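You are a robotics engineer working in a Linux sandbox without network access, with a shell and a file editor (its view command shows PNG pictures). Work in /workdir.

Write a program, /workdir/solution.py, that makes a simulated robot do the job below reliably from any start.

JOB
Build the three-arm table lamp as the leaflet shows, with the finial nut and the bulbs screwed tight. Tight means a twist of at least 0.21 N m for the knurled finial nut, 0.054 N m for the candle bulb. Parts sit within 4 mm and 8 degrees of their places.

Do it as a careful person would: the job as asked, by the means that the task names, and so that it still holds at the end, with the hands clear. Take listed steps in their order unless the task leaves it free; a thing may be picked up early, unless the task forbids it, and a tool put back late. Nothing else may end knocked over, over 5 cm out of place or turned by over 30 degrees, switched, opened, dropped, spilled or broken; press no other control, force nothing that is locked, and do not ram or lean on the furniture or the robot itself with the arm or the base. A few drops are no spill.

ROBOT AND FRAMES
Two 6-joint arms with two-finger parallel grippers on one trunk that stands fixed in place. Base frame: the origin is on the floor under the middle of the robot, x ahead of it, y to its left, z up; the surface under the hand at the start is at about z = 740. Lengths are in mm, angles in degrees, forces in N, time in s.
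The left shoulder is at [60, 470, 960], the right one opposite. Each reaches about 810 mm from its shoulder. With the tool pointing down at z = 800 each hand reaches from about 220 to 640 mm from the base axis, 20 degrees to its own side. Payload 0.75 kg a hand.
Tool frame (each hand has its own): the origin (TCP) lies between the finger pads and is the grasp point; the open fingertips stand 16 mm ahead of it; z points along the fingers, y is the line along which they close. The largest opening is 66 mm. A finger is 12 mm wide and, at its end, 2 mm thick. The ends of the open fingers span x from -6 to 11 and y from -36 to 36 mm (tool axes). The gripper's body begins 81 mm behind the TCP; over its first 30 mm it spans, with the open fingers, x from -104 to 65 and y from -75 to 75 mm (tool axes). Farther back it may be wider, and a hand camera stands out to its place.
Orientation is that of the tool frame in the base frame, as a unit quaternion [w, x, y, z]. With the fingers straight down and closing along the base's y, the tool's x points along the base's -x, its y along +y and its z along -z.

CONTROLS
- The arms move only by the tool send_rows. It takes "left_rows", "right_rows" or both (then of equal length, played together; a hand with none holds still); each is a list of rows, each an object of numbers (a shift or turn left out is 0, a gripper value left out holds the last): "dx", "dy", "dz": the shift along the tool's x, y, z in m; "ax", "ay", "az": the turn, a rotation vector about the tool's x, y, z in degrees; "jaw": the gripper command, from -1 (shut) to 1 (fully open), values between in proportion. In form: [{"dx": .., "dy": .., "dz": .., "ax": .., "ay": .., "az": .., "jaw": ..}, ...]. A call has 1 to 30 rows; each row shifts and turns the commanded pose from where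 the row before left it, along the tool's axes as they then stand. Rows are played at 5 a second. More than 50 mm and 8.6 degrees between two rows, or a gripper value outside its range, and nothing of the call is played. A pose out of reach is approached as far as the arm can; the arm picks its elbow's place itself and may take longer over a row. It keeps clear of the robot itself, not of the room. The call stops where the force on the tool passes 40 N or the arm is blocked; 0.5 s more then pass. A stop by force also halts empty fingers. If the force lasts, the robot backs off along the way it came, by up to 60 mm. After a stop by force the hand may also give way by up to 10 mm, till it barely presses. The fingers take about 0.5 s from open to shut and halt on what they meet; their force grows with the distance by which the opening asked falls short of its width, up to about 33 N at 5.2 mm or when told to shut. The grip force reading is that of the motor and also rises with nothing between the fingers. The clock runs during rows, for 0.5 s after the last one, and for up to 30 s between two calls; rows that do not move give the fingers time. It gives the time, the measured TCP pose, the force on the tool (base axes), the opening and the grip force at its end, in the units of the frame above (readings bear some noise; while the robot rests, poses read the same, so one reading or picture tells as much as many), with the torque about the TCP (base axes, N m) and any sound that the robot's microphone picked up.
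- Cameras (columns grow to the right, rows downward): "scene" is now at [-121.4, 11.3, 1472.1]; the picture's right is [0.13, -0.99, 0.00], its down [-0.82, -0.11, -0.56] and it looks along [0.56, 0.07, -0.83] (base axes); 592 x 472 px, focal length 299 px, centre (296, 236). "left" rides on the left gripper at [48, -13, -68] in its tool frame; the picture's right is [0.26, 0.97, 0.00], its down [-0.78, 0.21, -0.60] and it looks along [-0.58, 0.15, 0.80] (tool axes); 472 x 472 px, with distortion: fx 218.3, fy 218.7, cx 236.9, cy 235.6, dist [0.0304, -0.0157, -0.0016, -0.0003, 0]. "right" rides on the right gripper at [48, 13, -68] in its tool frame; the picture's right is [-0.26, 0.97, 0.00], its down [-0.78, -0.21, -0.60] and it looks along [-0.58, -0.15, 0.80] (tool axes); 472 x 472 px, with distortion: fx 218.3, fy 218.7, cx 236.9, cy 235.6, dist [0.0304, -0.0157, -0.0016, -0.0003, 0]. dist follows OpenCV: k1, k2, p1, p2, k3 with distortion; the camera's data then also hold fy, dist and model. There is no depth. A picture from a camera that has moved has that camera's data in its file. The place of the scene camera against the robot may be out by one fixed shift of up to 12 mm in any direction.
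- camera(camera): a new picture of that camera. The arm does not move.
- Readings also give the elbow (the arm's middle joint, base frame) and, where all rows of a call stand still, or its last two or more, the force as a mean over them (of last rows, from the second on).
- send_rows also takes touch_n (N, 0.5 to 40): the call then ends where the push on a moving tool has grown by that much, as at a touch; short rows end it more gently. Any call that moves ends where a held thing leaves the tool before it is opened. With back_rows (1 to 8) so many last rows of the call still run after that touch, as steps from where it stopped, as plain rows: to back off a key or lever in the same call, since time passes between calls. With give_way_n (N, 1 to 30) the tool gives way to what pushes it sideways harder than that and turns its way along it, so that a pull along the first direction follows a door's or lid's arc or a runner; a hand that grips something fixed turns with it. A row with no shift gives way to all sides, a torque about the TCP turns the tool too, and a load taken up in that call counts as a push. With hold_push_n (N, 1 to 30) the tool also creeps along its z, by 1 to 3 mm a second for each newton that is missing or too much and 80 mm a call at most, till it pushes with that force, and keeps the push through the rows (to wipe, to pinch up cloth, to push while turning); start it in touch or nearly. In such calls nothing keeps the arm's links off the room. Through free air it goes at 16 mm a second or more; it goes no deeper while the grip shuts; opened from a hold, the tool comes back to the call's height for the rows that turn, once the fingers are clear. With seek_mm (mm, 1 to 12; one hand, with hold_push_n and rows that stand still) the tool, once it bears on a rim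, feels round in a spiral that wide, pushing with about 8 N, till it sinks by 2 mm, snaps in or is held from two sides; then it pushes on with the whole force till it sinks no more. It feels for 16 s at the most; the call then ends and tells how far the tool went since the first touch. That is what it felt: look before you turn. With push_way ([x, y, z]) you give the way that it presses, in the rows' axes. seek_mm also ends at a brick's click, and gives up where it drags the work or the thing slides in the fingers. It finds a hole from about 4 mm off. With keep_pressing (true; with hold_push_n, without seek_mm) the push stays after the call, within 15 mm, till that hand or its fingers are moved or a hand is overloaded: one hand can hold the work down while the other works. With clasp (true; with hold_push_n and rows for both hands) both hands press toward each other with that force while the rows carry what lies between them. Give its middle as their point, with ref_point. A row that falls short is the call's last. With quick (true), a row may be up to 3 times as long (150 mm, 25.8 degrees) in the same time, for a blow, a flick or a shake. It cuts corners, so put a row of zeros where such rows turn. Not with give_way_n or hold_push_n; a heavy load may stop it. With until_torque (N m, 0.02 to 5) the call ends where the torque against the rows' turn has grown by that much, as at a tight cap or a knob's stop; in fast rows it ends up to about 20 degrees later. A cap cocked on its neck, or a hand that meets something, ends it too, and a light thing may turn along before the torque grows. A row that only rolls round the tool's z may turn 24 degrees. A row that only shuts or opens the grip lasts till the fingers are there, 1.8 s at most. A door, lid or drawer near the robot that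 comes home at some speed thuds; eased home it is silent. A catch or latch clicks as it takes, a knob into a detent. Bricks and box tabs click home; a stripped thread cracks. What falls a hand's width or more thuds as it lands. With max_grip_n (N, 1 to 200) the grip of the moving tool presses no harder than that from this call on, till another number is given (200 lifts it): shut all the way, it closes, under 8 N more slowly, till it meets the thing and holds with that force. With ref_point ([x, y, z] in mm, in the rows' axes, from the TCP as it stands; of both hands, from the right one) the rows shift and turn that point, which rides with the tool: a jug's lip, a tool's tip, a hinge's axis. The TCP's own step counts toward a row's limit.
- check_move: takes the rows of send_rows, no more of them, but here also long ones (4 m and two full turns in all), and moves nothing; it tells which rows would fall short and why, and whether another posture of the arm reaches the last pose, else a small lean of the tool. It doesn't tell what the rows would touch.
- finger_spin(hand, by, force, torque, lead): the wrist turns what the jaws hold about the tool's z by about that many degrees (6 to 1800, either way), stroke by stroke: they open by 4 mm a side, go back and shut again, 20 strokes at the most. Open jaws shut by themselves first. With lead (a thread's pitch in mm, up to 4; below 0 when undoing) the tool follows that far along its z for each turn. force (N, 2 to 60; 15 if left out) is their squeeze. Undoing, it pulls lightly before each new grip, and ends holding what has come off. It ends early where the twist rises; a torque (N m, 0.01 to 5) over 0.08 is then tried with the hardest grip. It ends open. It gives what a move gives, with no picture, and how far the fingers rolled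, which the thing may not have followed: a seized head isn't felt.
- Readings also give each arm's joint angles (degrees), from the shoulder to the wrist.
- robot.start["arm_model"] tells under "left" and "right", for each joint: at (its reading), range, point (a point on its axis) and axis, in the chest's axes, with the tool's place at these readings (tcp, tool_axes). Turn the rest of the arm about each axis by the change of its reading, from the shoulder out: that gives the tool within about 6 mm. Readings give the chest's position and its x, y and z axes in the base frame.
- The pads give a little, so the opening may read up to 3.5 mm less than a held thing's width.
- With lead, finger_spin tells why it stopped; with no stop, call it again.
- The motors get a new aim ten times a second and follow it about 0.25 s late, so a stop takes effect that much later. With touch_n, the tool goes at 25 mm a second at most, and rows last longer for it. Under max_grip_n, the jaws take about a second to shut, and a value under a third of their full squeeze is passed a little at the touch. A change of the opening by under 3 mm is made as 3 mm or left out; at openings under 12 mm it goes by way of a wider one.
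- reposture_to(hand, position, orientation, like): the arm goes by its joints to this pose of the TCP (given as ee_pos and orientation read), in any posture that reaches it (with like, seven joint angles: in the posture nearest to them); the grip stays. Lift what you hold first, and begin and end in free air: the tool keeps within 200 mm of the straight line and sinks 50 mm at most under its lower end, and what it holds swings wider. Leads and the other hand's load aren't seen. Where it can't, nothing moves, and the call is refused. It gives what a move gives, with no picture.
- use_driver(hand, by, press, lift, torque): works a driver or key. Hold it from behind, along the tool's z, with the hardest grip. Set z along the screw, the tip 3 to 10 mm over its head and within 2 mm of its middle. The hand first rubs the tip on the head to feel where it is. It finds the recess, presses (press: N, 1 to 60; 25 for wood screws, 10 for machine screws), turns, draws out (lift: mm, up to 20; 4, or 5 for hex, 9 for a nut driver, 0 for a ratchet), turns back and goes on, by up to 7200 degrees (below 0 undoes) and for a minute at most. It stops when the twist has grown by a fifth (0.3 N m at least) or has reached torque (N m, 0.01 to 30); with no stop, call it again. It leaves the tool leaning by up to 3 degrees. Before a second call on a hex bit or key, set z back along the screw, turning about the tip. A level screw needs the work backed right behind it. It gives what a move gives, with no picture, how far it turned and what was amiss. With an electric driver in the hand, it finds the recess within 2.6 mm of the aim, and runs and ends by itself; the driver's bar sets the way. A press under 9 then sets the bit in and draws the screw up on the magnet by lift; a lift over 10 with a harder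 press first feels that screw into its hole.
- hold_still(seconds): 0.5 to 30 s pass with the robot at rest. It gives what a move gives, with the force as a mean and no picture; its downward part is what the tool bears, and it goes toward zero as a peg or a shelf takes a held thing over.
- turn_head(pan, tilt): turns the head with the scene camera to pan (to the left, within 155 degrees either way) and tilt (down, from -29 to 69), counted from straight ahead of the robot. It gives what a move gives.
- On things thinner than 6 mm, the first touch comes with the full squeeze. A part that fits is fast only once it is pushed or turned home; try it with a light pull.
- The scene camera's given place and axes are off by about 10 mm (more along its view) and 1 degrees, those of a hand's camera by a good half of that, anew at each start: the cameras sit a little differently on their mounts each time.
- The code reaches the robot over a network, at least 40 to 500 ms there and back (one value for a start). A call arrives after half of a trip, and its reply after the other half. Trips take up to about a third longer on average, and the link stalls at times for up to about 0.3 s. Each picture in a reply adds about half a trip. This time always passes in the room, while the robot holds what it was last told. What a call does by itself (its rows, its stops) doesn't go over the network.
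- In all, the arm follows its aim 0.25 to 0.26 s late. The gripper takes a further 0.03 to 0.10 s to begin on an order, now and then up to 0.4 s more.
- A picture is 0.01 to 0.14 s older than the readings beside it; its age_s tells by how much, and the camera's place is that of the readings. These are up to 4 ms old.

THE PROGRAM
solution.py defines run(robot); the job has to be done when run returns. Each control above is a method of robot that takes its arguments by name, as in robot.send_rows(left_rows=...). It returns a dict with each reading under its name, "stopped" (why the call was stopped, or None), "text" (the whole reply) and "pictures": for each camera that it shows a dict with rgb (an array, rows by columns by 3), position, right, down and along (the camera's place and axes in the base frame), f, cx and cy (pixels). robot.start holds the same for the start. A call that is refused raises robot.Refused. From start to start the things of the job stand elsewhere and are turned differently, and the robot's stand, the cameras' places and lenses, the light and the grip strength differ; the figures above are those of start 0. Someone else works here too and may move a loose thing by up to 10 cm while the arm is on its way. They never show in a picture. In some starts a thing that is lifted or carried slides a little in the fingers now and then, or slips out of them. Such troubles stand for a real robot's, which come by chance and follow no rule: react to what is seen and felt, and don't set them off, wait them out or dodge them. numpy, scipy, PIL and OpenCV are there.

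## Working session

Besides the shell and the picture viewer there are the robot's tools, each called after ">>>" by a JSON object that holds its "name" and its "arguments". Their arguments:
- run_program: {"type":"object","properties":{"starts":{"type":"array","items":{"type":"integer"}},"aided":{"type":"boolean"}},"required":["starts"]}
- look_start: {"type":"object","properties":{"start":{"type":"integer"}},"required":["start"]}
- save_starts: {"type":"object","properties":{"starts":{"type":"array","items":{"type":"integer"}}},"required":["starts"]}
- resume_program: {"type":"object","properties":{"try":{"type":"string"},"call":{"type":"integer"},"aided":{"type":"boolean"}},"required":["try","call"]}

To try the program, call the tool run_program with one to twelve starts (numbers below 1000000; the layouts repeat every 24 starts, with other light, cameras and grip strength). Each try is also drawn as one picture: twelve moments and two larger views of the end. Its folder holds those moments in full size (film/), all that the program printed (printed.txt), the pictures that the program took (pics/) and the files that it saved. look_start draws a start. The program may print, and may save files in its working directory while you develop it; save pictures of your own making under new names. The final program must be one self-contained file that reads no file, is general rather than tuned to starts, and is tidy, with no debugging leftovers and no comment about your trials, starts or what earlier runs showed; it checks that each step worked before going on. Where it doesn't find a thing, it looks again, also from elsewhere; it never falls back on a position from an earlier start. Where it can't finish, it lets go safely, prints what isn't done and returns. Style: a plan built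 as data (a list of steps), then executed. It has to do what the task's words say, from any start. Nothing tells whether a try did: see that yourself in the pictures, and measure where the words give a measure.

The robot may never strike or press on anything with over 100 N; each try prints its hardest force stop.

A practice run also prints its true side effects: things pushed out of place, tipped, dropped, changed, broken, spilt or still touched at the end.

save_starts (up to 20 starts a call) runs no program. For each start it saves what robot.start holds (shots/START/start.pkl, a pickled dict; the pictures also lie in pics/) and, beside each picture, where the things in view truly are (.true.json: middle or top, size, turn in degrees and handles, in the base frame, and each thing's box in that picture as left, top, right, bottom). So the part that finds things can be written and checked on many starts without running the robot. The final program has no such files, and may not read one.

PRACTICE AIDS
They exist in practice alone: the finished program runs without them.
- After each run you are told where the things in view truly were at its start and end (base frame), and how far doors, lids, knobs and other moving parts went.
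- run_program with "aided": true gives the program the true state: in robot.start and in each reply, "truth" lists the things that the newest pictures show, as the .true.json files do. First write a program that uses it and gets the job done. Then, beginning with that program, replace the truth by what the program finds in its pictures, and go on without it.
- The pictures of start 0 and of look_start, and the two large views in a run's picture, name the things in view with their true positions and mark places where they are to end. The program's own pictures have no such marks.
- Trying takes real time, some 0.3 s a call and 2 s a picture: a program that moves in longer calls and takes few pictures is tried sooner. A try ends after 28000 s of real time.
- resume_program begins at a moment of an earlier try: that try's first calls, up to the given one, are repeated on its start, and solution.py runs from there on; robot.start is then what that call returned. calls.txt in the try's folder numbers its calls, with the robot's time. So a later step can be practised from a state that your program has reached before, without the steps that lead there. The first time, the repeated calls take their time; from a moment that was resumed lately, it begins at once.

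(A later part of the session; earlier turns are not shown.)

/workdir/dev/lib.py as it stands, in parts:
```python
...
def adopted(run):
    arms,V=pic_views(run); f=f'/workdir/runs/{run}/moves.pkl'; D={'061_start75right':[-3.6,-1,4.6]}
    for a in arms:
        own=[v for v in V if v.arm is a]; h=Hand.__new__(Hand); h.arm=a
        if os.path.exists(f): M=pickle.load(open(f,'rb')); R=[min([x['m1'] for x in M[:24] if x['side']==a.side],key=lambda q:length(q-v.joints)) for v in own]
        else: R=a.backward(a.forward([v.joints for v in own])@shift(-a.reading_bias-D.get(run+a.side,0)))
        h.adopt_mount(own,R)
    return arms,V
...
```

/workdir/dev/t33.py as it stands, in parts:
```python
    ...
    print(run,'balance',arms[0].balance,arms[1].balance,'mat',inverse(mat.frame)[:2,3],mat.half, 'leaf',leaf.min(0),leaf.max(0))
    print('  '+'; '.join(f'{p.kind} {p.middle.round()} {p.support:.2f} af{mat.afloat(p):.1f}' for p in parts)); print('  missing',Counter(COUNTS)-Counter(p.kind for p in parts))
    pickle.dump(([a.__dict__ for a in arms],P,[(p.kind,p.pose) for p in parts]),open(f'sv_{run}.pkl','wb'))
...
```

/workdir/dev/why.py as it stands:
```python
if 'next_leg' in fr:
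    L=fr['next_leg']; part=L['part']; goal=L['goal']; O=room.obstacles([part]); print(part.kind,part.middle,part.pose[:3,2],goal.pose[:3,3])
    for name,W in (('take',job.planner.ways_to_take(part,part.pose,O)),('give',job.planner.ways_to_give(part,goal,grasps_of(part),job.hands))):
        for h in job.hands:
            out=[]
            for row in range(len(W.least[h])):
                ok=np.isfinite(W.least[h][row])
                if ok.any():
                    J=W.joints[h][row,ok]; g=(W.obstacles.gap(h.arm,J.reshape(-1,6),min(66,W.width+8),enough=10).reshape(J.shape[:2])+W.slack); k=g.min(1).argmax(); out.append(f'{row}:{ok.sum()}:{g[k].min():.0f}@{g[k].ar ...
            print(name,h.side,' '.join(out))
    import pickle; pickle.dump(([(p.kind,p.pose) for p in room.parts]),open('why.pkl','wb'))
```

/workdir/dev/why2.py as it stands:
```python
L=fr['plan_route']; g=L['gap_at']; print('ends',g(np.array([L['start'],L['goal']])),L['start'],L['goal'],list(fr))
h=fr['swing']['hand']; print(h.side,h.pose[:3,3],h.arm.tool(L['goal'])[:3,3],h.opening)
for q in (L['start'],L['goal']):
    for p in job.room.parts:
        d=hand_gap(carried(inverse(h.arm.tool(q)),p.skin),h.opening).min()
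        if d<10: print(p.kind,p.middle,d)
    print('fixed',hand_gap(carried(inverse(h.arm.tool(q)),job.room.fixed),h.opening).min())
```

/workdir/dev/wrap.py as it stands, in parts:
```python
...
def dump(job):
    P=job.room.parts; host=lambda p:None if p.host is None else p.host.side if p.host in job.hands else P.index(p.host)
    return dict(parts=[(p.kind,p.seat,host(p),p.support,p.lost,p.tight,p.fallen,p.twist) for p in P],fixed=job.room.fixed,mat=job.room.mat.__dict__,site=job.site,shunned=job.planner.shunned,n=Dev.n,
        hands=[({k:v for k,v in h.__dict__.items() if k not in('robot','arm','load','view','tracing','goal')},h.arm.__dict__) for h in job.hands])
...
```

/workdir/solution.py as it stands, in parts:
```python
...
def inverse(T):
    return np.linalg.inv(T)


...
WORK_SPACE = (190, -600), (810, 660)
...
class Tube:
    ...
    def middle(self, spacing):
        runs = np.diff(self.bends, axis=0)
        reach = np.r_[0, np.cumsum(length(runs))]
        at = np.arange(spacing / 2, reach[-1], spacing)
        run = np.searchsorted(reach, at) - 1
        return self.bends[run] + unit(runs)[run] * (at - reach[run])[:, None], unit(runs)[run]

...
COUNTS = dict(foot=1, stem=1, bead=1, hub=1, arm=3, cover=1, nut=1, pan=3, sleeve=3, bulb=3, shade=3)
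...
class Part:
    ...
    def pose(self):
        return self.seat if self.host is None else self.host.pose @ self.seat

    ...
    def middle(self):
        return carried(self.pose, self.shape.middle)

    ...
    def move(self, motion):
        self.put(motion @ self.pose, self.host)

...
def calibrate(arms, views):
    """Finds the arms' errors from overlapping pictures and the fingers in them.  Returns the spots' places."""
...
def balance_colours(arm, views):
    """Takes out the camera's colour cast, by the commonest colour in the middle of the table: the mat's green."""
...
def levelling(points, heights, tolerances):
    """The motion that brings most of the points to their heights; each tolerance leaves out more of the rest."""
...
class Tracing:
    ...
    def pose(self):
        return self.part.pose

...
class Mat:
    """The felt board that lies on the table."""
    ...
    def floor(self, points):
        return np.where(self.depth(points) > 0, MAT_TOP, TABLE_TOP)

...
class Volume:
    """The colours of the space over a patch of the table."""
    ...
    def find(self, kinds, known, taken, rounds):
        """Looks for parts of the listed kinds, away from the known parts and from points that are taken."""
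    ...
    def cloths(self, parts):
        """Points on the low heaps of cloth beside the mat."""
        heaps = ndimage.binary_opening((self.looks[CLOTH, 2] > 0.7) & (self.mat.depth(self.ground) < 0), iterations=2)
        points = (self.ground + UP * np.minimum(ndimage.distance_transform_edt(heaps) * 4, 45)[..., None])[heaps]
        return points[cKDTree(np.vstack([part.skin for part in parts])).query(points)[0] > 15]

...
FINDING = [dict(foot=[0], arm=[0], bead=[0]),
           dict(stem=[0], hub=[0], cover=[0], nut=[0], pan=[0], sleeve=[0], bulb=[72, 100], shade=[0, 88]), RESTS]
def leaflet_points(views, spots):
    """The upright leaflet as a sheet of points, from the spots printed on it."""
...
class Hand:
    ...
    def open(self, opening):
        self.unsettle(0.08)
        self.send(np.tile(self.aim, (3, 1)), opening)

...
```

>>> {"name": "run_program", "arguments": {"starts": [80,81,82,83,84,85,86,87,88,89,90,91]}}

```text
start 80: the program ran to its end; ended at 2424 s after 1139 calls; force stops 0; side effects: none; picture: runs/062_start80/film.png
truly, at the start (base frame, mm): lamp foot middle [513.0, 0.0, 829.0], turned -90.0 degrees; brass stem middle [330.0, -194.0, 767.0], turned 7.0 degrees; china bead middle [402.0, 80.0, 764.0], turned 67.0 degrees; lamp hub middle [423.0, 150.0, 762.0], turned -90.0 degrees; hub cover middle [361.0, -2.0, 756.0], turned 135.0 degrees; lamp arm middle [383.0, -212.0, 800.0], turned -90.0 degrees; drip pan middle [393.0, 238.0, 755.0], turned -90.0 degrees; candle sleeve middle [500.0, 110.0, 763.0], turned -39.0 degrees; tulip shade middle [396.0, 416.0, 774.0], turned -102.0 degrees; lamp arm middle [478.0, -212.0, 800.0], turned -90.0 degrees; drip pan middle [488.0, 238.0, 755.0], turned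 -90.0 degrees; candle sleeve middle [578.0, 105.0, 763.0], turned 71.0 degrees; tulip shade middle [424.0, 321.0, 783.0], turned 174.0 degrees; lamp arm middle [573.0, -212.0, 800.0], turned -90.0 degrees; drip pan middle [591.0, 226.0, 755.0], turned 104.0 degrees; candle sleeve middle [587.0, -118.0, 763.0], turned 154.0 degrees
truly, at the end (base frame, mm): lamp foot middle [378.0, -52.0, 829.0], turned -64.0 degrees; brass stem middle [378.0, -53.0, 803.0], turned 58.0 degrees; china bead middle [378.0, -52.0, 836.0], turned 60.0 degrees; lamp hub middle [378.0, -52.0, 864.0], turned -162.0 degrees; hub cover middle [378.0, -52.0, 892.0], turned 139.0 degrees; lamp arm middle [395.0, 10.0, 883.0], turned 73.0 degrees; drip pan middle [454.0, -118.0, 895.0], turned 52.0 degrees; tulip shade middle [455.0, -119.0, 927.0], turned -34.0 degrees; lamp arm middle [426.0, -95.0, 883.0], turned -42.0 degrees; drip pan middle [407.0, 43.0, 894.0], turned -88.0 degrees; tulip shade middle [283.0, -83.0, 927.0], turned -128.0 degrees; lamp arm middle [317.0, -72.0, 883.0], turned -162.0 degrees; drip pan middle [283.0, -83.0, 895.0], turned 107.0 degrees; tulip shade middle [408.0, 43.0, 926.0], turned -151.0 degrees; knurled finial nut middle [378.0, -52.0, 915.0], turned -58.0 degrees; candle bulb middle [453.0, -118.0, 943.0], turned -70.0 degrees
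The lamp is built.

start 81: the program ran to its end; ended at 3756 s after 1541 calls; force stops 0; side effects: none; picture: runs/062_start81/film.png
truly, at the start (base frame, mm): lamp foot middle [413.0, 100.0, 829.0], turned -90.0 degrees; brass stem middle [358.0, -16.0, 767.0], turned -6.0 degrees; china bead middle [273.0, 185.0, 764.0], turned -90.0 degrees; lamp hub middle [323.0, 250.0, 762.0], turned -90.0 degrees; hub cover middle [278.0, 102.0, 756.0], turned 17.0 degrees; lamp arm middle [283.0, -112.0, 800.0], turned -90.0 degrees; drip pan middle [293.0, 338.0, 755.0], turned -90.0 degrees; candle sleeve middle [380.0, 254.0, 763.0], turned -170.0 degrees; tulip shade middle [300.0, 480.0, 779.0], turned 14.0 degrees; lamp arm middle [378.0, -112.0, 800.0], turned -90.0 degrees; drip pan middle [388.0, 338.0, 755.0], turned -90.0 degrees; candle sleeve middle [423.0, 198.0, 763.0], turned -25.0 degrees; tulip shade middle [412.0, 522.0, 774.0], turned 85.0 degrees; lamp arm middle [473.0, -112.0, 800.0], turned -90.0 degrees; drip pan middle [483.0, 338.0, 755.0], turned -90.0 degrees; candle sleeve middle [439.0, -13.0, 763.0], turned -38.0 degrees
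truly, at the end (base frame, mm): lamp foot middle [322.0, 50.0, 829.0], turned -106.0 degrees; brass stem middle [322.0, 49.0, 803.0], turned 46.0 degrees; lamp hub middle [322.0, 49.0, 864.0], turned 30.0 degrees; hub cover middle [322.0, 49.0, 892.0], turned 86.0 degrees; lamp arm middle [322.0, -15.0, 883.0], turned -90.0 degrees; drip pan middle [410.0, 94.0, 895.0], turned -81.0 degrees; tulip shade middle [322.0, -50.0, 927.0], turned -100.0 degrees; lamp arm middle [266.0, 82.0, 883.0], turned 150.0 degrees; drip pan middle [235.0, 101.0, 895.0], turned -146.0 degrees; tulip shade middle [410.0, 95.0, 927.0], turned -43.0 degrees; lamp arm middle [379.0, 78.0, 883.0], turned 26.0 degrees; drip pan middle [323.0, -50.0, 895.0], turned 158.0 degrees; candle sleeve middle [235.0, 99.0, 907.0], turned -35.0 degrees; tulip shade middle [235.0, 102.0, 927.0], turned 10.0 degrees; knurled finial nut middle [322.0, 50.0, 915.0], turned 152.0 degrees; candle bulb middle [411.0, 94.0, 943.0], turned -44.0 degrees
At mount arm 1 - the right hand was stopped: stopped in row 8 (right hand): the held thing left the tool; the commanded pose is now the measured one
At mount arm 2 - the fingers didn't close on the arm
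At mount arm 3 - the fingers didn't close on the arm
At mount arm 3 - the fingers didn't close on the arm
At mount arm 3 - the fingers didn't close on the arm
At mount arm 3 - the fingers didn't close on the arm
At mount shade 1 - the left hand was stopped: stopped in row 11 (left hand): the held thing left the tool; the commanded pose is now the measured one
At mount shade 3 - the left hand was stopped: stopped in row 8 (left hand): the held thing left the tool; the commanded pose is now the measured one
The lamp is built.

start 82: the program ran to its end; ended at 2346 s after 1100 calls; force stops 0; side effects: none; picture: runs/062_start82/film.png
truly, at the start (base frame, mm): lamp foot middle [513.0, 50.0, 829.0], turned -90.0 degrees; brass stem middle [354.0, -62.0, 767.0], turned -172.0 degrees; china bead middle [389.0, 177.0, 764.0], turned 91.0 degrees; lamp hub middle [460.0, 162.0, 762.0], turned -90.0 degrees; hub cover middle [379.0, 46.0, 756.0], turned 142.0 degrees; lamp arm middle [383.0, -162.0, 800.0], turned -90.0 degrees; drip pan middle [393.0, 288.0, 755.0], turned -90.0 degrees; candle sleeve middle [509.0, 226.0, 763.0], turned -24.0 degrees; tulip shade middle [358.0, 380.0, 783.0], turned 126.0 degrees; lamp arm middle [478.0, -162.0, 800.0], turned -90.0 degrees; drip pan middle [488.0, 288.0, 755.0], turned -90.0 degrees; candle sleeve middle [580.0, 150.0, 763.0], turned -101.0 degrees; tulip shade middle [671.0, 313.0, 783.0], turned -45.0 degrees; lamp arm middle [573.0, -162.0, 800.0], turned -90.0 degrees; drip pan middle [583.0, 288.0, 755.0], turned -90.0 degrees; candle sleeve middle [513.0, -54.0, 763.0], turned -59.0 degrees
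truly, at the end (base frame, mm): lamp foot middle [379.0, 39.0, 829.0], turned -81.0 degrees; brass stem middle [379.0, 40.0, 803.0], turned -143.0 degrees; china bead middle [379.0, 40.0, 836.0], turned -173.0 degrees; lamp hub middle [378.0, 39.0, 864.0], turned -75.0 degrees; hub cover middle [379.0, 39.0, 892.0], turned -133.0 degrees; lamp arm middle [317.0, 59.0, 883.0], turned 161.0 degrees; drip pan middle [405.0, -58.0, 895.0], turned -7.0 degrees; tulip shade middle [455.0, 105.0, 927.0], turned -93.0 degrees; lamp arm middle [426.0, 82.0, 883.0], turned 41.0 degrees; drip pan middle [284.0, 70.0, 895.0], turned 96.0 degrees; tulip shade middle [285.0, 69.0, 927.0], turned 141.0 degrees; lamp arm middle [395.0, -23.0, 883.0], turned -75.0 degrees; drip pan middle [454.0, 105.0, 895.0], turned -77.0 degrees; tulip shade middle [405.0, -59.0, 927.0], turned 20.0 degrees; knurled finial nut middle [379.0, 39.0, 915.0], turned 141.0 degrees; candle bulb middle [283.0, 70.0, 943.0], turned -89.0 degrees
The lamp is built.

start 83: the program ran to its end; ended at 2480 s after 1185 calls; force stops 0; side effects: none; picture: runs/062_start83/film.png
truly, at the start (base frame, mm): lamp foot middle [523.0, -2.0, 829.0], turned -91.0 degrees; brass stem middle [448.0, -111.0, 767.0], turned 158.0 degrees; china bead middle [398.0, 82.0, 764.0], turned -89.0 degrees; lamp hub middle [513.0, 148.0, 762.0], turned -32.0 degrees; hub cover middle [383.0, 8.0, 756.0], turned -91.0 degrees; lamp arm middle [389.0, -212.0, 800.0], turned -91.0 degrees; drip pan middle [407.0, 238.0, 755.0], turned -91.0 degrees; candle sleeve middle [371.0, 164.0, 763.0], turned 136.0 degrees; tulip shade middle [433.0, 464.0, 774.0], turned -84.0 degrees; lamp arm middle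 [484.0, -214.0, 800.0], turned -91.0 degrees; drip pan middle [502.0, 236.0, 755.0], turned -91.0 degrees; candle sleeve middle [423.0, -52.0, 763.0], turned -92.0 degrees; tulip shade middle [503.0, 436.0, 767.0], turned -6.0 degrees; lamp arm middle [579.0, -215.0, 800.0], turned -91.0 degrees; drip pan middle [597.0, 235.0, 755.0], turned -91.0 degrees; candle sleeve middle [616.0, -89.0, 763.0], turned -91.0 degrees
truly, at the end (base frame, mm): lamp foot middle [386.0, -57.0, 829.0], turned -80.0 degrees; brass stem middle [386.0, -57.0, 803.0], turned -153.0 degrees; china bead middle [385.0, -57.0, 836.0], turned -58.0 degrees; lamp hub middle [385.0, -57.0, 864.0], turned -41.0 degrees; hub cover middle [385.0, -57.0, 892.0], turned 149.0 degrees; lamp arm middle [401.0, 5.0, 883.0], turned 74.0 degrees; drip pan middle [462.0, -121.0, 895.0], turned 126.0 degrees; tulip shade middle [462.0, -120.0, 927.0], turned -55.0 degrees; drip pan middle [411.0, 39.0, 895.0], turned 53.0 degrees; tulip shade middle [412.0, 39.0, 927.0], turned -87.0 degrees; lamp arm middle [434.0, -98.0, 883.0], turned -40.0 degrees; drip pan middle [290.0, -86.0, 895.0], turned -144.0 degrees; tulip shade middle [291.0, -87.0, 927.0], turned -57.0 degrees; knurled finial nut middle [386.0, -57.0, 915.0], turned 159.0 degrees; candle bulb middle [411.0, 40.0, 943.0], turned 176.0 degrees; candle bulb middle [462.0, -121.0, 943.0], turned -121.0 degrees
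At mount bead - the bead isn't where it was
The lamp is built.

start 84: the program ran to its end; ended at 2978 s after 1321 calls; force stops 0; side effects: lamp bulb0 on the floor; picture: runs/062_start84/film.png
truly, at the start (base frame, mm): lamp foot middle [423.0, -97.0, 829.0], turned -90.0 degrees; brass stem middle [368.0, -206.0, 767.0], turned 36.0 degrees; china bead middle [305.0, -19.0, 764.0], turned 91.0 degrees; lamp hub middle [334.0, 53.0, 762.0], turned -90.0 degrees; hub cover middle [285.0, -136.0, 756.0], turned 159.0 degrees; lamp arm middle [292.0, -309.0, 800.0], turned -90.0 degrees; drip pan middle [304.0, 141.0, 755.0], turned -90.0 degrees; candle sleeve middle [399.0, 75.0, 763.0], turned -92.0 degrees; tulip shade middle [306.0, 252.0, 783.0], turned -112.0 degrees; lamp arm middle [387.0, -309.0, 800.0], turned -90.0 degrees; drip pan middle [399.0, 141.0, 755.0], turned -90.0 degrees; candle sleeve middle [518.0, -18.0, 763.0], turned -90.0 degrees; tulip shade middle [444.0, 230.0, 783.0], turned 23.0 degrees; lamp arm middle [482.0, -310.0, 800.0], turned -90.0 degrees; drip pan middle [494.0, 140.0, 755.0], turned -90.0 degrees; candle sleeve middle [464.0, -228.0, 763.0], turned 172.0 degrees
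truly, at the end (base frame, mm): lamp foot middle [317.0, -104.0, 829.0], turned -80.0 degrees; brass stem middle [317.0, -104.0, 803.0], turned 180.0 degrees; china bead middle [317.0, -104.0, 836.0], turned -1.0 degrees; lamp hub middle [317.0, -104.0, 864.0], turned -126.0 degrees; hub cover middle [317.0, -103.0, 892.0], turned 37.0 degrees; lamp arm middle [282.0, -158.0, 883.0], turned -121.0 degrees; drip pan middle [416.0, -120.0, 895.0], turned 10.0 degrees; candle sleeve middle [416.0, -119.0, 907.0], turned -135.0 degrees; tulip shade middle [306.0, 252.0, 783.0], turned -112.0 degrees; lamp arm middle [380.0, -113.0, 883.0], turned -10.0 degrees; drip pan middle [276.0, -13.0, 895.0], turned 180.0 degrees; candle sleeve middle [264.0, -188.0, 907.0], turned -82.0 degrees; tulip shade middle [444.0, 230.0, 783.0], turned 23.0 degrees; lamp arm middle [290.0, -45.0, 883.0], turned 114.0 degrees; drip pan middle [264.0, -188.0, 895.0], turned -150.0 degrees; candle sleeve middle [276.0, -12.0, 907.0], turned -55.0 degrees
At mount bulb 3 - the bulb isn't seen on its seat
At mount bulb 3 - the bulb isn't to be found
At mount bulb 3 - the bulb isn't to be found
At mount bulb 3 - the bulb isn't to be found
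At mount bulb 3 - the bulb isn't to be found
At mount bulb 3 - the bulb isn't to be found
At mount bulb 3 - the bulb isn't to be found
At mount bulb 3 - the bulb isn't to be found
Not done: mount bulb 3; tighten bulb; mount shade 1; mount shade 2; mount shade 3; finish

start 85: the program ran to its end; ended at 2598 s after 1137 calls; force stops 0; side effects: none; picture: runs/062_start85/film.png
truly, at the start (base frame, mm): lamp foot middle [461.0, -7.0, 829.0], turned -90.0 degrees; brass stem middle [278.0, -117.0, 767.0], turned 124.0 degrees; china bead middle [321.0, 78.0, 764.0], turned -90.0 degrees; lamp hub middle [371.0, 143.0, 762.0], turned -90.0 degrees; hub cover middle [323.0, -11.0, 756.0], turned 122.0 degrees; lamp arm middle [330.0, -219.0, 800.0], turned -90.0 degrees; drip pan middle [325.0, 240.0, 755.0], turned 121.0 degrees; candle sleeve middle [439.0, 91.0, 763.0], turned 109.0 degrees; tulip shade middle [309.0, 433.0, 767.0], turned -172.0 degrees; lamp arm middle [425.0, -219.0, 800.0], turned -90.0 degrees; drip pan middle [436.0, 231.0, 755.0], turned -90.0 degrees; candle sleeve middle [556.0, 72.0, 763.0], turned -90.0 degrees; tulip shade middle [423.0, 419.0, 774.0], turned -159.0 degrees; lamp arm middle [520.0, -220.0, 800.0], turned -90.0 degrees; drip pan middle [519.0, 228.0, 755.0], turned -37.0 degrees; candle sleeve middle [561.0, -113.0, 763.0], turned -170.0 degrees
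truly, at the end (base frame, mm): lamp foot middle [342.0, -47.0, 829.0], turned -91.0 degrees; brass stem middle [343.0, -46.0, 803.0], turned -145.0 degrees; china bead middle [343.0, -47.0, 836.0], turned -98.0 degrees; lamp hub middle [343.0, -46.0, 864.0], turned -155.0 degrees; hub cover middle [343.0, -46.0, 892.0], turned 87.0 degrees; lamp arm middle [349.0, 18.0, 883.0], turned 85.0 degrees; drip pan middle [352.0, 55.0, 895.0], turned 134.0 degrees; tulip shade middle [422.0, -109.0, 927.0], turned -31.0 degrees; lamp arm middle [283.0, -69.0, 883.0], turned -160.0 degrees; drip pan middle [250.0, -81.0, 895.0], turned 179.0 degrees; candle sleeve middle [352.0, 54.0, 907.0], turned 143.0 degrees; tulip shade middle [251.0, -81.0, 927.0], turned -68.0 degrees; lamp arm middle [393.0, -85.0, 883.0], turned -39.0 degrees; drip pan middle [421.0, -108.0, 895.0], turned -159.0 degrees; tulip shade middle [352.0, 54.0, 927.0], turned 32.0 degrees; knurled finial nut middle [342.0, -47.0, 915.0], turned -132.0 degrees
The lamp is built.

start 86: the program ran to its end; ended at 2359 s after 1116 calls; force stops 0; side effects: none; picture: runs/062_start86/film.png
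truly, at the start (base frame, mm): lamp foot middle [493.0, -90.0, 829.0], turned -89.0 degrees; brass stem middle [373.0, -120.0, 767.0], turned -90.0 degrees; china bead middle [405.0, 28.0, 764.0], turned -85.0 degrees; lamp hub middle [423.0, 100.0, 762.0], turned -90.0 degrees; hub cover middle [373.0, -42.0, 756.0], turned -90.0 degrees; lamp arm middle [383.0, -262.0, 800.0], turned -90.0 degrees; drip pan middle [332.0, 247.0, 755.0], turned 81.0 degrees; candle sleeve middle [533.0, 94.0, 763.0], turned 87.0 degrees; tulip shade middle [368.0, 375.0, 774.0], turned 98.0 degrees; lamp arm middle [478.0, -262.0, 800.0], turned -90.0 degrees; drip pan middle [488.0, 188.0, 755.0], turned -90.0 degrees; candle sleeve middle [501.0, 20.0, 763.0], turned 172.0 degrees; tulip shade middle [556.0, 336.0, 778.0], turned -82.0 degrees; lamp arm middle [573.0, -262.0, 800.0], turned -90.0 degrees; drip pan middle [583.0, 188.0, 755.0], turned -90.0 degrees; candle sleeve middle [332.0, -179.0, 763.0], turned -90.0 degrees
truly, at the end (base frame, mm): lamp foot middle [378.0, -54.0, 829.0], turned -88.0 degrees; brass stem middle [377.0, -55.0, 803.0], turned 65.0 degrees; lamp hub middle [377.0, -54.0, 864.0], turned -45.0 degrees; hub cover middle [377.0, -54.0, 892.0], turned 43.0 degrees; lamp arm middle [393.0, 9.0, 883.0], turned 77.0 degrees; drip pan middle [445.0, -128.0, 895.0], turned -78.0 degrees; tulip shade middle [280.0, -71.0, 927.0], turned 4.0 degrees; lamp arm middle [314.0, -66.0, 883.0], turned -170.0 degrees; drip pan middle [279.0, -72.0, 895.0], turned 150.0 degrees; tulip shade middle [444.0, -128.0, 927.0], turned 153.0 degrees; lamp arm middle [421.0, -101.0, 883.0], turned -49.0 degrees; drip pan middle [401.0, 44.0, 895.0], turned 145.0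 degrees; tulip shade middle [402.0, 44.0, 927.0], turned 130.0 degrees; knurled finial nut middle [378.0, -55.0, 915.0], turned -61.0 degrees; candle bulb middle [401.0, 43.0, 943.0], turned 125.0 degrees; candle bulb middle [279.0, -72.0, 943.0], turned 108.0 degrees
At mount pan 2 - the pan isn't where it was
The lamp is built.

start 87: the program ran to its end; ended at 2514 s after 1197 calls; force stops 0; side effects: none; picture: runs/062_start87/film.png
truly, at the start (base frame, mm): lamp foot middle [513.0, 50.0, 829.0], turned -90.0 degrees; brass stem middle [348.0, 185.0, 767.0], turned -65.0 degrees; china bead middle [375.0, 117.0, 764.0], turned 4.0 degrees; lamp hub middle [423.0, 200.0, 762.0], turned -90.0 degrees; hub cover middle [391.0, 43.0, 756.0], turned -144.0 degrees; lamp arm middle [383.0, -162.0, 800.0], turned -90.0 degrees; drip pan middle [393.0, 288.0, 755.0], turned -90.0 degrees; candle sleeve middle [510.0, 150.0, 763.0], turned -80.0 degrees; tulip shade middle [375.0, 467.0, 774.0], turned -156.0 degrees; lamp arm middle [478.0, -162.0, 800.0], turned -90.0 degrees; drip pan middle [488.0, 288.0, 755.0], turned -90.0 degrees; candle sleeve middle [608.0, 130.0, 763.0], turned -90.0 degrees; tulip shade middle [423.0, 365.0, 783.0], turned 157.0 degrees; lamp arm middle [573.0, -162.0, 800.0], turned -90.0 degrees; drip pan middle [583.0, 288.0, 755.0], turned -90.0 degrees; candle sleeve middle [636.0, -192.0, 763.0], turned 19.0 degrees
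truly, at the end (base frame, mm): lamp foot middle [374.0, 49.0, 829.0], turned -87.0 degrees; brass stem middle [374.0, 50.0, 803.0], turned -73.0 degrees; china bead middle [375.0, 50.0, 836.0], turned -22.0 degrees; lamp hub middle [374.0, 49.0, 864.0], turned 37.0 degrees; hub cover middle [374.0, 49.0, 892.0], turned -176.0 degrees; lamp arm middle [427.0, 87.0, 883.0], turned 35.0 degrees; drip pan middle [387.0, -50.0, 895.0], turned 166.0 degrees; tulip shade middle [388.0, -49.0, 927.0], turned -146.0 degrees; lamp arm middle [382.0, -15.0, 883.0], turned -83.0 degrees; drip pan middle [456.0, 108.0, 895.0], turned -176.0 degrees; candle sleeve middle [283.0, 91.0, 906.0], turned -148.0 degrees; tulip shade middle [456.0, 109.0, 927.0], turned -13.0 degrees; lamp arm middle [316.0, 76.0, 883.0], turned 155.0 degrees; drip pan middle [284.0, 90.0, 894.0], turned 19.0 degrees; tulip shade middle [284.0, 90.0, 926.0], turned 60.0 degrees; knurled finial nut middle [374.0, 49.0, 915.0], turned 2.0 degrees
At mount pan 3 - the pan isn't where it was
The lamp is built.

start 88: the program ran to its end; ended at 2917 s after 1130 calls; force stops 0; side effects: none; picture: runs/062_start88/film.png
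truly, at the start (base frame, mm): lamp foot middle [513.0, 0.0, 829.0], turned -90.0 degrees; brass stem middle [406.0, -104.0, 767.0], turned -128.0 degrees; china bead middle [377.0, 119.0, 764.0], turned 36.0 degrees; lamp hub middle [457.0, 159.0, 762.0], turned -178.0 degrees; hub cover middle [378.0, 19.0, 756.0], turned -109.0 degrees; lamp arm middle [383.0, -212.0, 800.0], turned -90.0 degrees; drip pan middle [329.0, 268.0, 755.0], turned 35.0 degrees; candle sleeve middle [611.0, 14.0, 763.0], turned -164.0 degrees; tulip shade middle [341.0, 401.0, 774.0], turned 170.0 degrees; lamp arm middle [478.0, -212.0, 800.0], turned -90.0 degrees; drip pan middle [472.0, 238.0, 755.0], turned 93.0 degrees; candle sleeve middle [608.0, 80.0, 763.0], turned -90.0 degrees; tulip shade middle [448.0, 420.0, 774.0], turned -70.0 degrees; lamp arm middle [573.0, -212.0, 800.0], turned -90.0 degrees; drip pan middle [550.0, 240.0, 755.0], turned -104.0 degrees; candle sleeve middle [531.0, -109.0, 763.0], turned 100.0 degrees
truly, at the end (base frame, mm): lamp foot middle [378.0, -57.0, 829.0], turned -74.0 degrees; brass stem middle [378.0, -57.0, 803.0], turned -46.0 degrees; china bead middle [379.0, -57.0, 836.0], turned 176.0 degrees; lamp hub middle [378.0, -57.0, 864.0], turned 83.0 degrees; hub cover middle [379.0, -57.0, 892.0], turned 179.0 degrees; lamp arm middle [427.0, -98.0, 883.0], turned -41.0 degrees; drip pan middle [455.0, -122.0, 895.0], turned -104.0 degrees; tulip shade middle [456.0, -121.0, 927.0], turned 65.0 degrees; lamp arm middle [389.0, 7.0, 883.0], turned 79.0 degrees; drip pan middle [396.0, 42.0, 895.0], turned -119.0 degrees; tulip shade middle [396.0, 42.0, 927.0], turned -89.0 degrees; lamp arm middle [318.0, -81.0, 883.0], turned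 -158.0 degrees; drip pan middle [286.0, -95.0, 895.0], turned -101.0 degrees; tulip shade middle [286.0, -96.0, 927.0], turned -8.0 degrees; knurled finial nut middle [378.0, -57.0, 915.0], turned -44.0 degrees; candle bulb middle [395.0, 42.0, 943.0], turned -173.0 degrees
The lamp is built.

start 89: the program ran to its end; ended at 1245 s after 579 calls; force stops 0; side effects: none; picture: runs/062_start89/film.png
truly, at the start (base frame, mm): lamp foot middle [528.0, 41.0, 829.0], turned -90.0 degrees; brass stem middle [394.0, -67.0, 767.0], turned -89.0 degrees; china bead middle [423.0, 110.0, 764.0], turned 79.0 degrees; lamp hub middle [437.0, 191.0, 762.0], turned -90.0 degrees; hub cover middle [400.0, 41.0, 756.0], turned 65.0 degrees; lamp arm middle [399.0, -171.0, 800.0], turned -90.0 degrees; drip pan middle [407.0, 279.0, 755.0], turned -90.0 degrees; candle sleeve middle [571.0, 207.0, 763.0], turned 173.0 degrees; tulip shade middle [407.0, 365.0, 783.0], turned -90.0 degrees; lamp arm middle [494.0, -171.0, 800.0], turned -90.0 degrees; drip pan middle [502.0, 279.0, 755.0], turned -90.0 degrees; candle sleeve middle [622.0, 121.0, 763.0], turned -90.0 degrees; tulip shade middle [366.0, 491.0, 774.0], turned -150.0 degrees; lamp arm middle [589.0, -171.0, 800.0], turned -90.0 degrees; drip pan middle [597.0, 279.0, 755.0], turned -90.0 degrees; candle sleeve middle [533.0, -74.0, 763.0], turned -46.0 degrees
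truly, at the end (base frame, mm): lamp foot middle [413.0, -12.0, 829.0], turned -95.0 degrees; brass stem middle [413.0, -12.0, 803.0], turned -67.0 degrees; china bead middle [413.0, -12.0, 836.0], turned 20.0 degrees; lamp hub middle [413.0, -11.0, 864.0], turned -55.0 degrees; hub cover middle [413.0, -11.0, 892.0], turned 81.0 degrees; lamp arm middle [450.0, -64.0, 882.0], turned -55.0 degrees; drip pan middle [407.0, 278.0, 755.0], turned -90.0 degrees; candle sleeve middle [586.0, 202.0, 763.0], turned -156.0 degrees; tulip shade middle [407.0, 364.0, 783.0], turned -90.0 degrees; lamp arm middle [441.0, 47.0, 882.0], turned 65.0 degrees; drip pan middle [502.0, 279.0, 755.0], turned -90.0 degrees; candle sleeve middle [623.0, 121.0, 763.0], turned -90.0 degrees; tulip shade middle [366.0, 491.0, 774.0], turned -150.0 degrees; lamp arm middle [348.0, -16.0, 882.0], turned -176.0 degrees; drip pan middle [597.0, 279.0, 755.0], turned -90.0 degrees; candle sleeve middle [445.0, -157.0, 763.0], turned 152.0 degrees
At mount bead - the bead sits badly in the fingers
At mount bead - the left hand was stopped: stopped in row 11 (left hand): the held thing left the tool; the commanded pose is now the measured one
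At mount nut - no way to bring the nut to its place
At mount nut - no way to bring the nut to its place
At mount nut - no way to bring the nut to its place
At mount nut - no way to bring the nut to its place
At mount nut - no way to bring the nut to its place
At mount nut - no way to bring the nut to its place
At mount nut - no way to bring the nut to its place
At mount nut - no way to bring the nut to its place
Not done: mount nut; tighten nut; mount pan 1; mount pan 2; mount pan 3; mount sleeve 1; mount sleeve 2; mount sleeve 3; mount bulb 1; tighten bulb; mount bulb 2; tighten bulb; mount bulb 3; tighten bulb; mount shade 1; mount shade 2; mount shade 3; finish

start 90: the program ran to its end; ended at 2341 s after 1122 calls; force stops 0; side effects: none; picture: runs/062_start90/film.png
truly, at the start (base frame, mm): lamp foot middle [456.0, 44.0, 829.0], turned -90.0 degrees; brass stem middle [282.0, -19.0, 767.0], turned -11.0 degrees; china bead middle [316.0, 129.0, 764.0], turned -90.0 degrees; lamp hub middle [384.0, 158.0, 762.0], turned -3.0 degrees; hub cover middle [316.0, 52.0, 756.0], turned -90.0 degrees; lamp arm middle [326.0, -168.0, 800.0], turned -90.0 degrees; drip pan middle [336.0, 282.0, 755.0], turned -90.0 degrees; candle sleeve middle [502.0, 143.0, 763.0], turned -62.0 degrees; tulip shade middle [324.0, 365.0, 783.0], turned 70.0 degrees; lamp arm middle [421.0, -168.0, 800.0], turned -90.0 degrees; drip pan middle [431.0, 282.0, 755.0], turned -90.0 degrees; candle sleeve middle [479.0, 207.0, 763.0], turned -81.0 degrees; tulip shade middle [363.0, 463.0, 774.0], turned -53.0 degrees; lamp arm middle [516.0, -169.0, 800.0], turned -90.0 degrees; drip pan middle [526.0, 282.0, 755.0], turned -90.0 degrees; candle sleeve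 middle [402.0, -88.0, 763.0], turned -177.0 degrees
truly, at the end (base frame, mm): lamp foot middle [336.0, 27.0, 829.0], turned -98.0 degrees; lamp hub middle [335.0, 27.0, 864.0], turned -72.0 degrees; hub cover middle [336.0, 27.0, 892.0], turned -77.0 degrees; lamp arm middle [356.0, -35.0, 883.0], turned -72.0 degrees; drip pan middle [405.0, 99.0, 895.0], turned 4.0 degrees; tulip shade middle [367.0, -69.0, 927.0], turned -81.0 degrees; lamp arm middle [380.0, 73.0, 883.0], turned 45.0 degrees; drip pan middle [367.0, -69.0, 895.0], turned -171.0 degrees; tulip shade middle [405.0, 100.0, 927.0], turned -109.0 degrees; drip pan middle [239.0, 50.0, 895.0], turned -131.0 degrees; candle sleeve middle [237.0, 49.0, 907.0], turned 149.0 degrees; tulip shade middle [240.0, 50.0, 927.0], turned 132.0 degrees; knurled finial nut middle [336.0, 27.0, 915.0], turned -176.0 degrees; candle bulb middle [367.0, -69.0, 943.0], turned -95.0 degrees; candle bulb middle [405.0, 99.0, 943.0], turned 96.0 degrees; candle bulb middle [238.0, 50.0, 943.0], turned -24.0 degrees
At mount shade 3 - the left hand was stopped: stopped in row 6 (left hand): the held thing left the tool; the commanded pose is now the measured one
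The lamp is built.

start 91: the program ran to its end; ended at 2791 s after 1163 calls; force stops 0; side effects: none; picture: runs/062_start91/film.png
truly, at the start (base frame, mm): lamp foot middle [462.0, -79.0, 829.0], turned -162.0 degrees; brass stem middle [390.0, -212.0, 767.0], turned -107.0 degrees; china bead middle [343.0, -4.0, 764.0], turned -91.0 degrees; lamp hub middle [338.0, 70.0, 762.0], turned -18.0 degrees; hub cover middle [342.0, -81.0, 756.0], turned -91.0 degrees; lamp arm middle [349.0, -301.0, 800.0], turned -91.0 degrees; drip pan middle [366.0, 149.0, 755.0], turned -91.0 degrees; candle sleeve middle [484.0, 59.0, 763.0], turned -91.0 degrees; tulip shade middle [339.0, 293.0, 779.0], turned 40.0 degrees; lamp arm middle [444.0, -303.0, 800.0], turned -91.0 degrees; drip pan middle [461.0, 147.0, 755.0], turned -91.0 degrees; candle sleeve middle [578.0, -13.0, 763.0], turned -91.0 degrees; tulip shade middle [469.0, 255.0, 783.0], turned 116.0 degrees; lamp arm middle [539.0, -304.0, 800.0], turned -91.0 degrees; drip pan middle [556.0, 146.0, 755.0], turned -91.0 degrees; candle sleeve middle [489.0, -204.0, 763.0], turned 119.0 degrees
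truly, at the end (base frame, mm): lamp foot middle [356.0, -128.0, 829.0], turned -161.0 degrees; brass stem middle [356.0, -128.0, 803.0], turned -62.0 degrees; china bead middle [356.0, -128.0, 836.0], turned 27.0 degrees; lamp hub middle [356.0, -128.0, 864.0], turned -135.0 degrees; hub cover middle [356.0, -128.0, 892.0], turned 48.0 degrees; lamp arm middle [309.0, -172.0, 883.0], turned -138.0 degrees; drip pan middle [454.0, -150.0, 895.0], turned 152.0 degrees; tulip shade middle [281.0, -197.0, 927.0], turned -95.0 degrees; lamp arm middle [340.0, -65.0, 883.0], turned 104.0 degrees; drip pan middle [331.0, -30.0, 895.0], turned -113.0 degrees; tulip shade middle [330.0, -29.0, 927.0], turned -174.0 degrees; lamp arm middle [418.0, -143.0, 883.0], turned -13.0 degrees; drip pan middle [282.0, -196.0, 895.0], turned -165.0 degrees; tulip shade middle [453.0, -150.0, 927.0], turned -101.0 degrees; knurled finial nut middle [356.0, -128.0, 915.0], turned -71.0 degrees; candle bulb middle [282.0, -196.0, 943.0], turned -70.0 degrees
At mount arm 2 - the right hand was stopped: stopped in row 7 (right hand): the held thing left the tool; the commanded pose is now the measured one
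At mount arm 2 - the arm isn't where it was
The lamp is built.
```

```bash
cd /workdir/runs; tail -n 40 062_start89/calls.txt | cut -c1-200; ls 062_start89/pics | tail -4; ls 062_start84/pics | tail -4; grep -n "" 062_start84/calls.txt | tail -n 3 | cut -c1-200
```

```text
540 1128.0 s send_rows
541 1128.3 s camera
542 1130.8 s send_rows
543 1132.4 s send_rows
544 1136.7 s send_rows
545 1138.7 s send_rows
546 1140.3 s send_rows
547 1143.0 s send_rows
548 1143.3 s camera
549 1149.3 s send_rows
550 1153.7 s send_rows
551 1154.0 s camera
552 1156.6 s send_rows
553 1157.0 s camera
554 1159.4 s send_rows
555 1159.7 s camera
556 1161.9 s send_rows
557 1164.1 s send_rows
558 1164.4 s camera
559 1168.2 s send_rows
560 1168.5 s camera
561 1175.8 s send_rows
562 1179.7 s send_rows
563 1180.0 s camera
564 1183.1 s send_rows
565 1185.4 s send_rows
566 1185.7 s camera
567 1188.2 s send_rows
568 1188.6 s camera
569 1191.0 s send_rows
570 1193.1 s send_rows
571 1195.1 s send_rows
572 1197.9 s send_rows
573 1198.2 s camera
574 1200.5 s send_rows
575 1203.0 s send_rows
576 1205.6 s send_rows
577 1206.0 s camera
578 1243.2 s send_rows
579 1244.5 s send_rows
626_left.json
626_left.png
631_left.json
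631_left.png
996_left.json
996_left.png
998_left.json
998_left.png
1319:1319 2949.0 s send_rows
1320:1320 2949.1 s camera
1321:1321 2977.9 s send_rows
```

View /workdir/runs/062_start89/film.png

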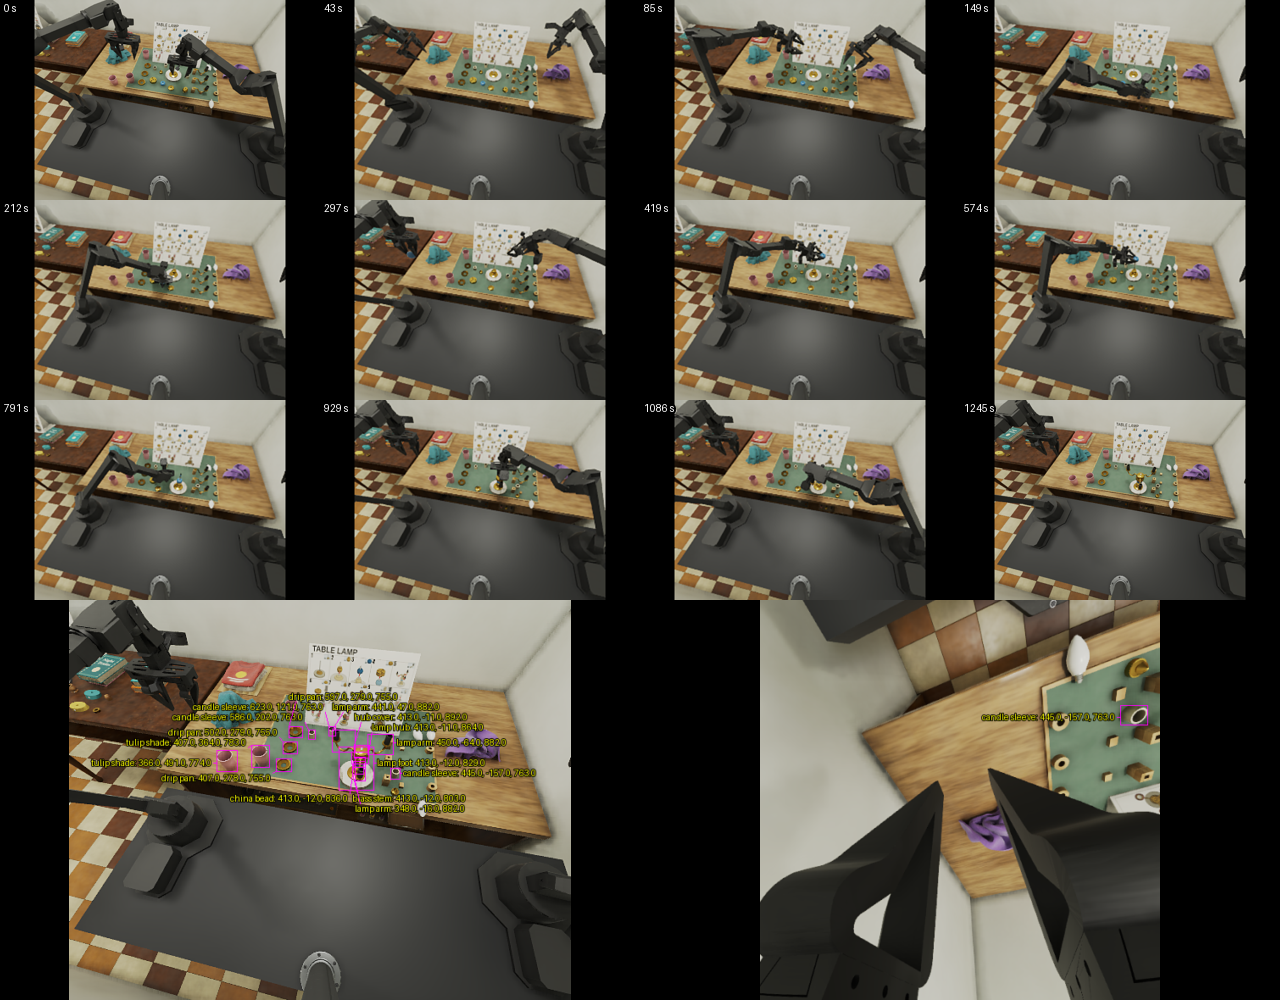

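```bash
cd /workdir/runs; for d in 062_start*; do echo $d $(stat -c %y $d/solution.py 2>/dev/null| cut -c12-19) $(ls -tr --time-style=full-iso -l $d/pics | sed -n 2p | awk '{print substr($7,1,8)}') $(stat -c %y $d/film.png | cut -c12-19); done; cd ../dev; cat > t47.py <<'EOF'
from lib import *
run='062_start89'; arms,V=adopted(run); P=calibrate(arms,V)
for a in arms: balance_colours(a,V)
mat,leaf=Mat(V),leaflet_points(V,P); vol=Volume(V,mat,*WORK_SPACE)
parts=vol.find(list(Counter(COUNTS).elements()),[],leaf,FINDING)
standing = [part for part in parts if part.kind not in ("arm", "shade") and part.pose[Z, Z] > 0.99]
bottoms = np.array([part.pose[:3, 3] for part in standing]); level = levelling(bottoms, mat.floor(bottoms), (4, 2, 1))
for arm in arms: arm.level = level @ arm.level
for part in parts: part.move(level)
pickle.dump((mat.__dict__,leaf,vol.cloths(parts),[a.__dict__ for a in arms]),open('room_89.pkl','wb')); pickle.dump([(p.kind,p.pose) for p in parts],open('found_89.pkl','wb'))
print('; '.join(f'{p.kind} {p.middle.round()}' for p in parts)); print(inverse(mat.frame)[:2,3],mat.half,[a.errors.round(1) for a in arms])
EOF
export OPENBLAS_NUM_THREADS=1; python3 t47.py; sed -i 's/^    racks=.*$/    racks=[]/' lib.py; python3 dry.py a.png 89
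```

```text
062_start80 06:09:31 00:00:00 00:00:00
062_start81 06:09:33 00:00:00 00:00:00
062_start82 06:09:50 00:00:00 00:00:00
062_start83 06:09:16 00:00:00 00:00:00
062_start84 06:09:50 00:00:00 00:00:00
062_start85 06:09:16 00:00:00 00:00:00
062_start86 06:09:50 00:00:00 00:00:00
062_start87 06:09:50 00:00:00 00:00:00
062_start88 06:09:16 00:00:00 00:00:00
062_start89 06:09:33 00:00:00 00:00:00
062_start90 06:09:33 00:00:00 00:00:00
062_start91 06:09:16 00:00:00 00:00:00
foot [532.  40. 829.]; bead [427. 109. 765.]; arm [ 402. -172.  801.]; arm [ 497. -172.  801.]; arm [ 592. -172.  801.]; pan [602. 278. 755.]; cover [404.  40. 756.]; sleeve [576. 206. 763.]; sleeve [627. 120. 763.]; bulb [ 675. -245.  766.]; pan [412. 278. 755.]; stem [398. -68. 767.]; sleeve [537. -75. 763.]; bulb [ 687. -302.  765.]; pan [507. 278. 755.]; nut [548. 147. 765.]; hub [442. 190. 762.]; shade [372. 492. 774.]; bulb [ 321. -261.  756.]; shade [412. 364. 783.]; shade [708. 317. 783.]
[580.  40.] [358. 236.] [array([ 0.8, -0.3, -0.5, -1.7, -0.7,  1.8, -4. , -0.8, 11.1, -0.1,  0.3,  0.6, -0.1,  1.3, -0.4,  0.1,  0. ]), array([-0.5, -0.4,  0.2,  1.2, -0.4,  3.4,  8.6, -0.4, -0.9, -0.9, -0.2,  0.1,  0.2, -1.3,  0.4,  0.1, -0. ])]
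89 [532.  40.] -> [386. -32.] cpu 31 sim 1964 pics 282 stem:l45/35 bead:l22/3 cover>:l0/8 shove-foot0 sleeve>:r22/3 nut>:l52/19 hub:l15/2 arm:r1/7 arm:r21/11 shove-hub90 arm:r36/17 shove-hub30 cover:l15/5 nut:r0/4 stroke:r0/280 pan:l37/25 pan:l7/2 pan:l0/1 sleeve:r0/0 sleeve:l7/1 sleeve:l37/5 bulb:r10/4 stroke:l0/280 bulb:r32/5 stroke:r0/280 bulb:r32/6 stroke:r0/280 shade:l52/10 shade:l22/3 shade:l30/4
```

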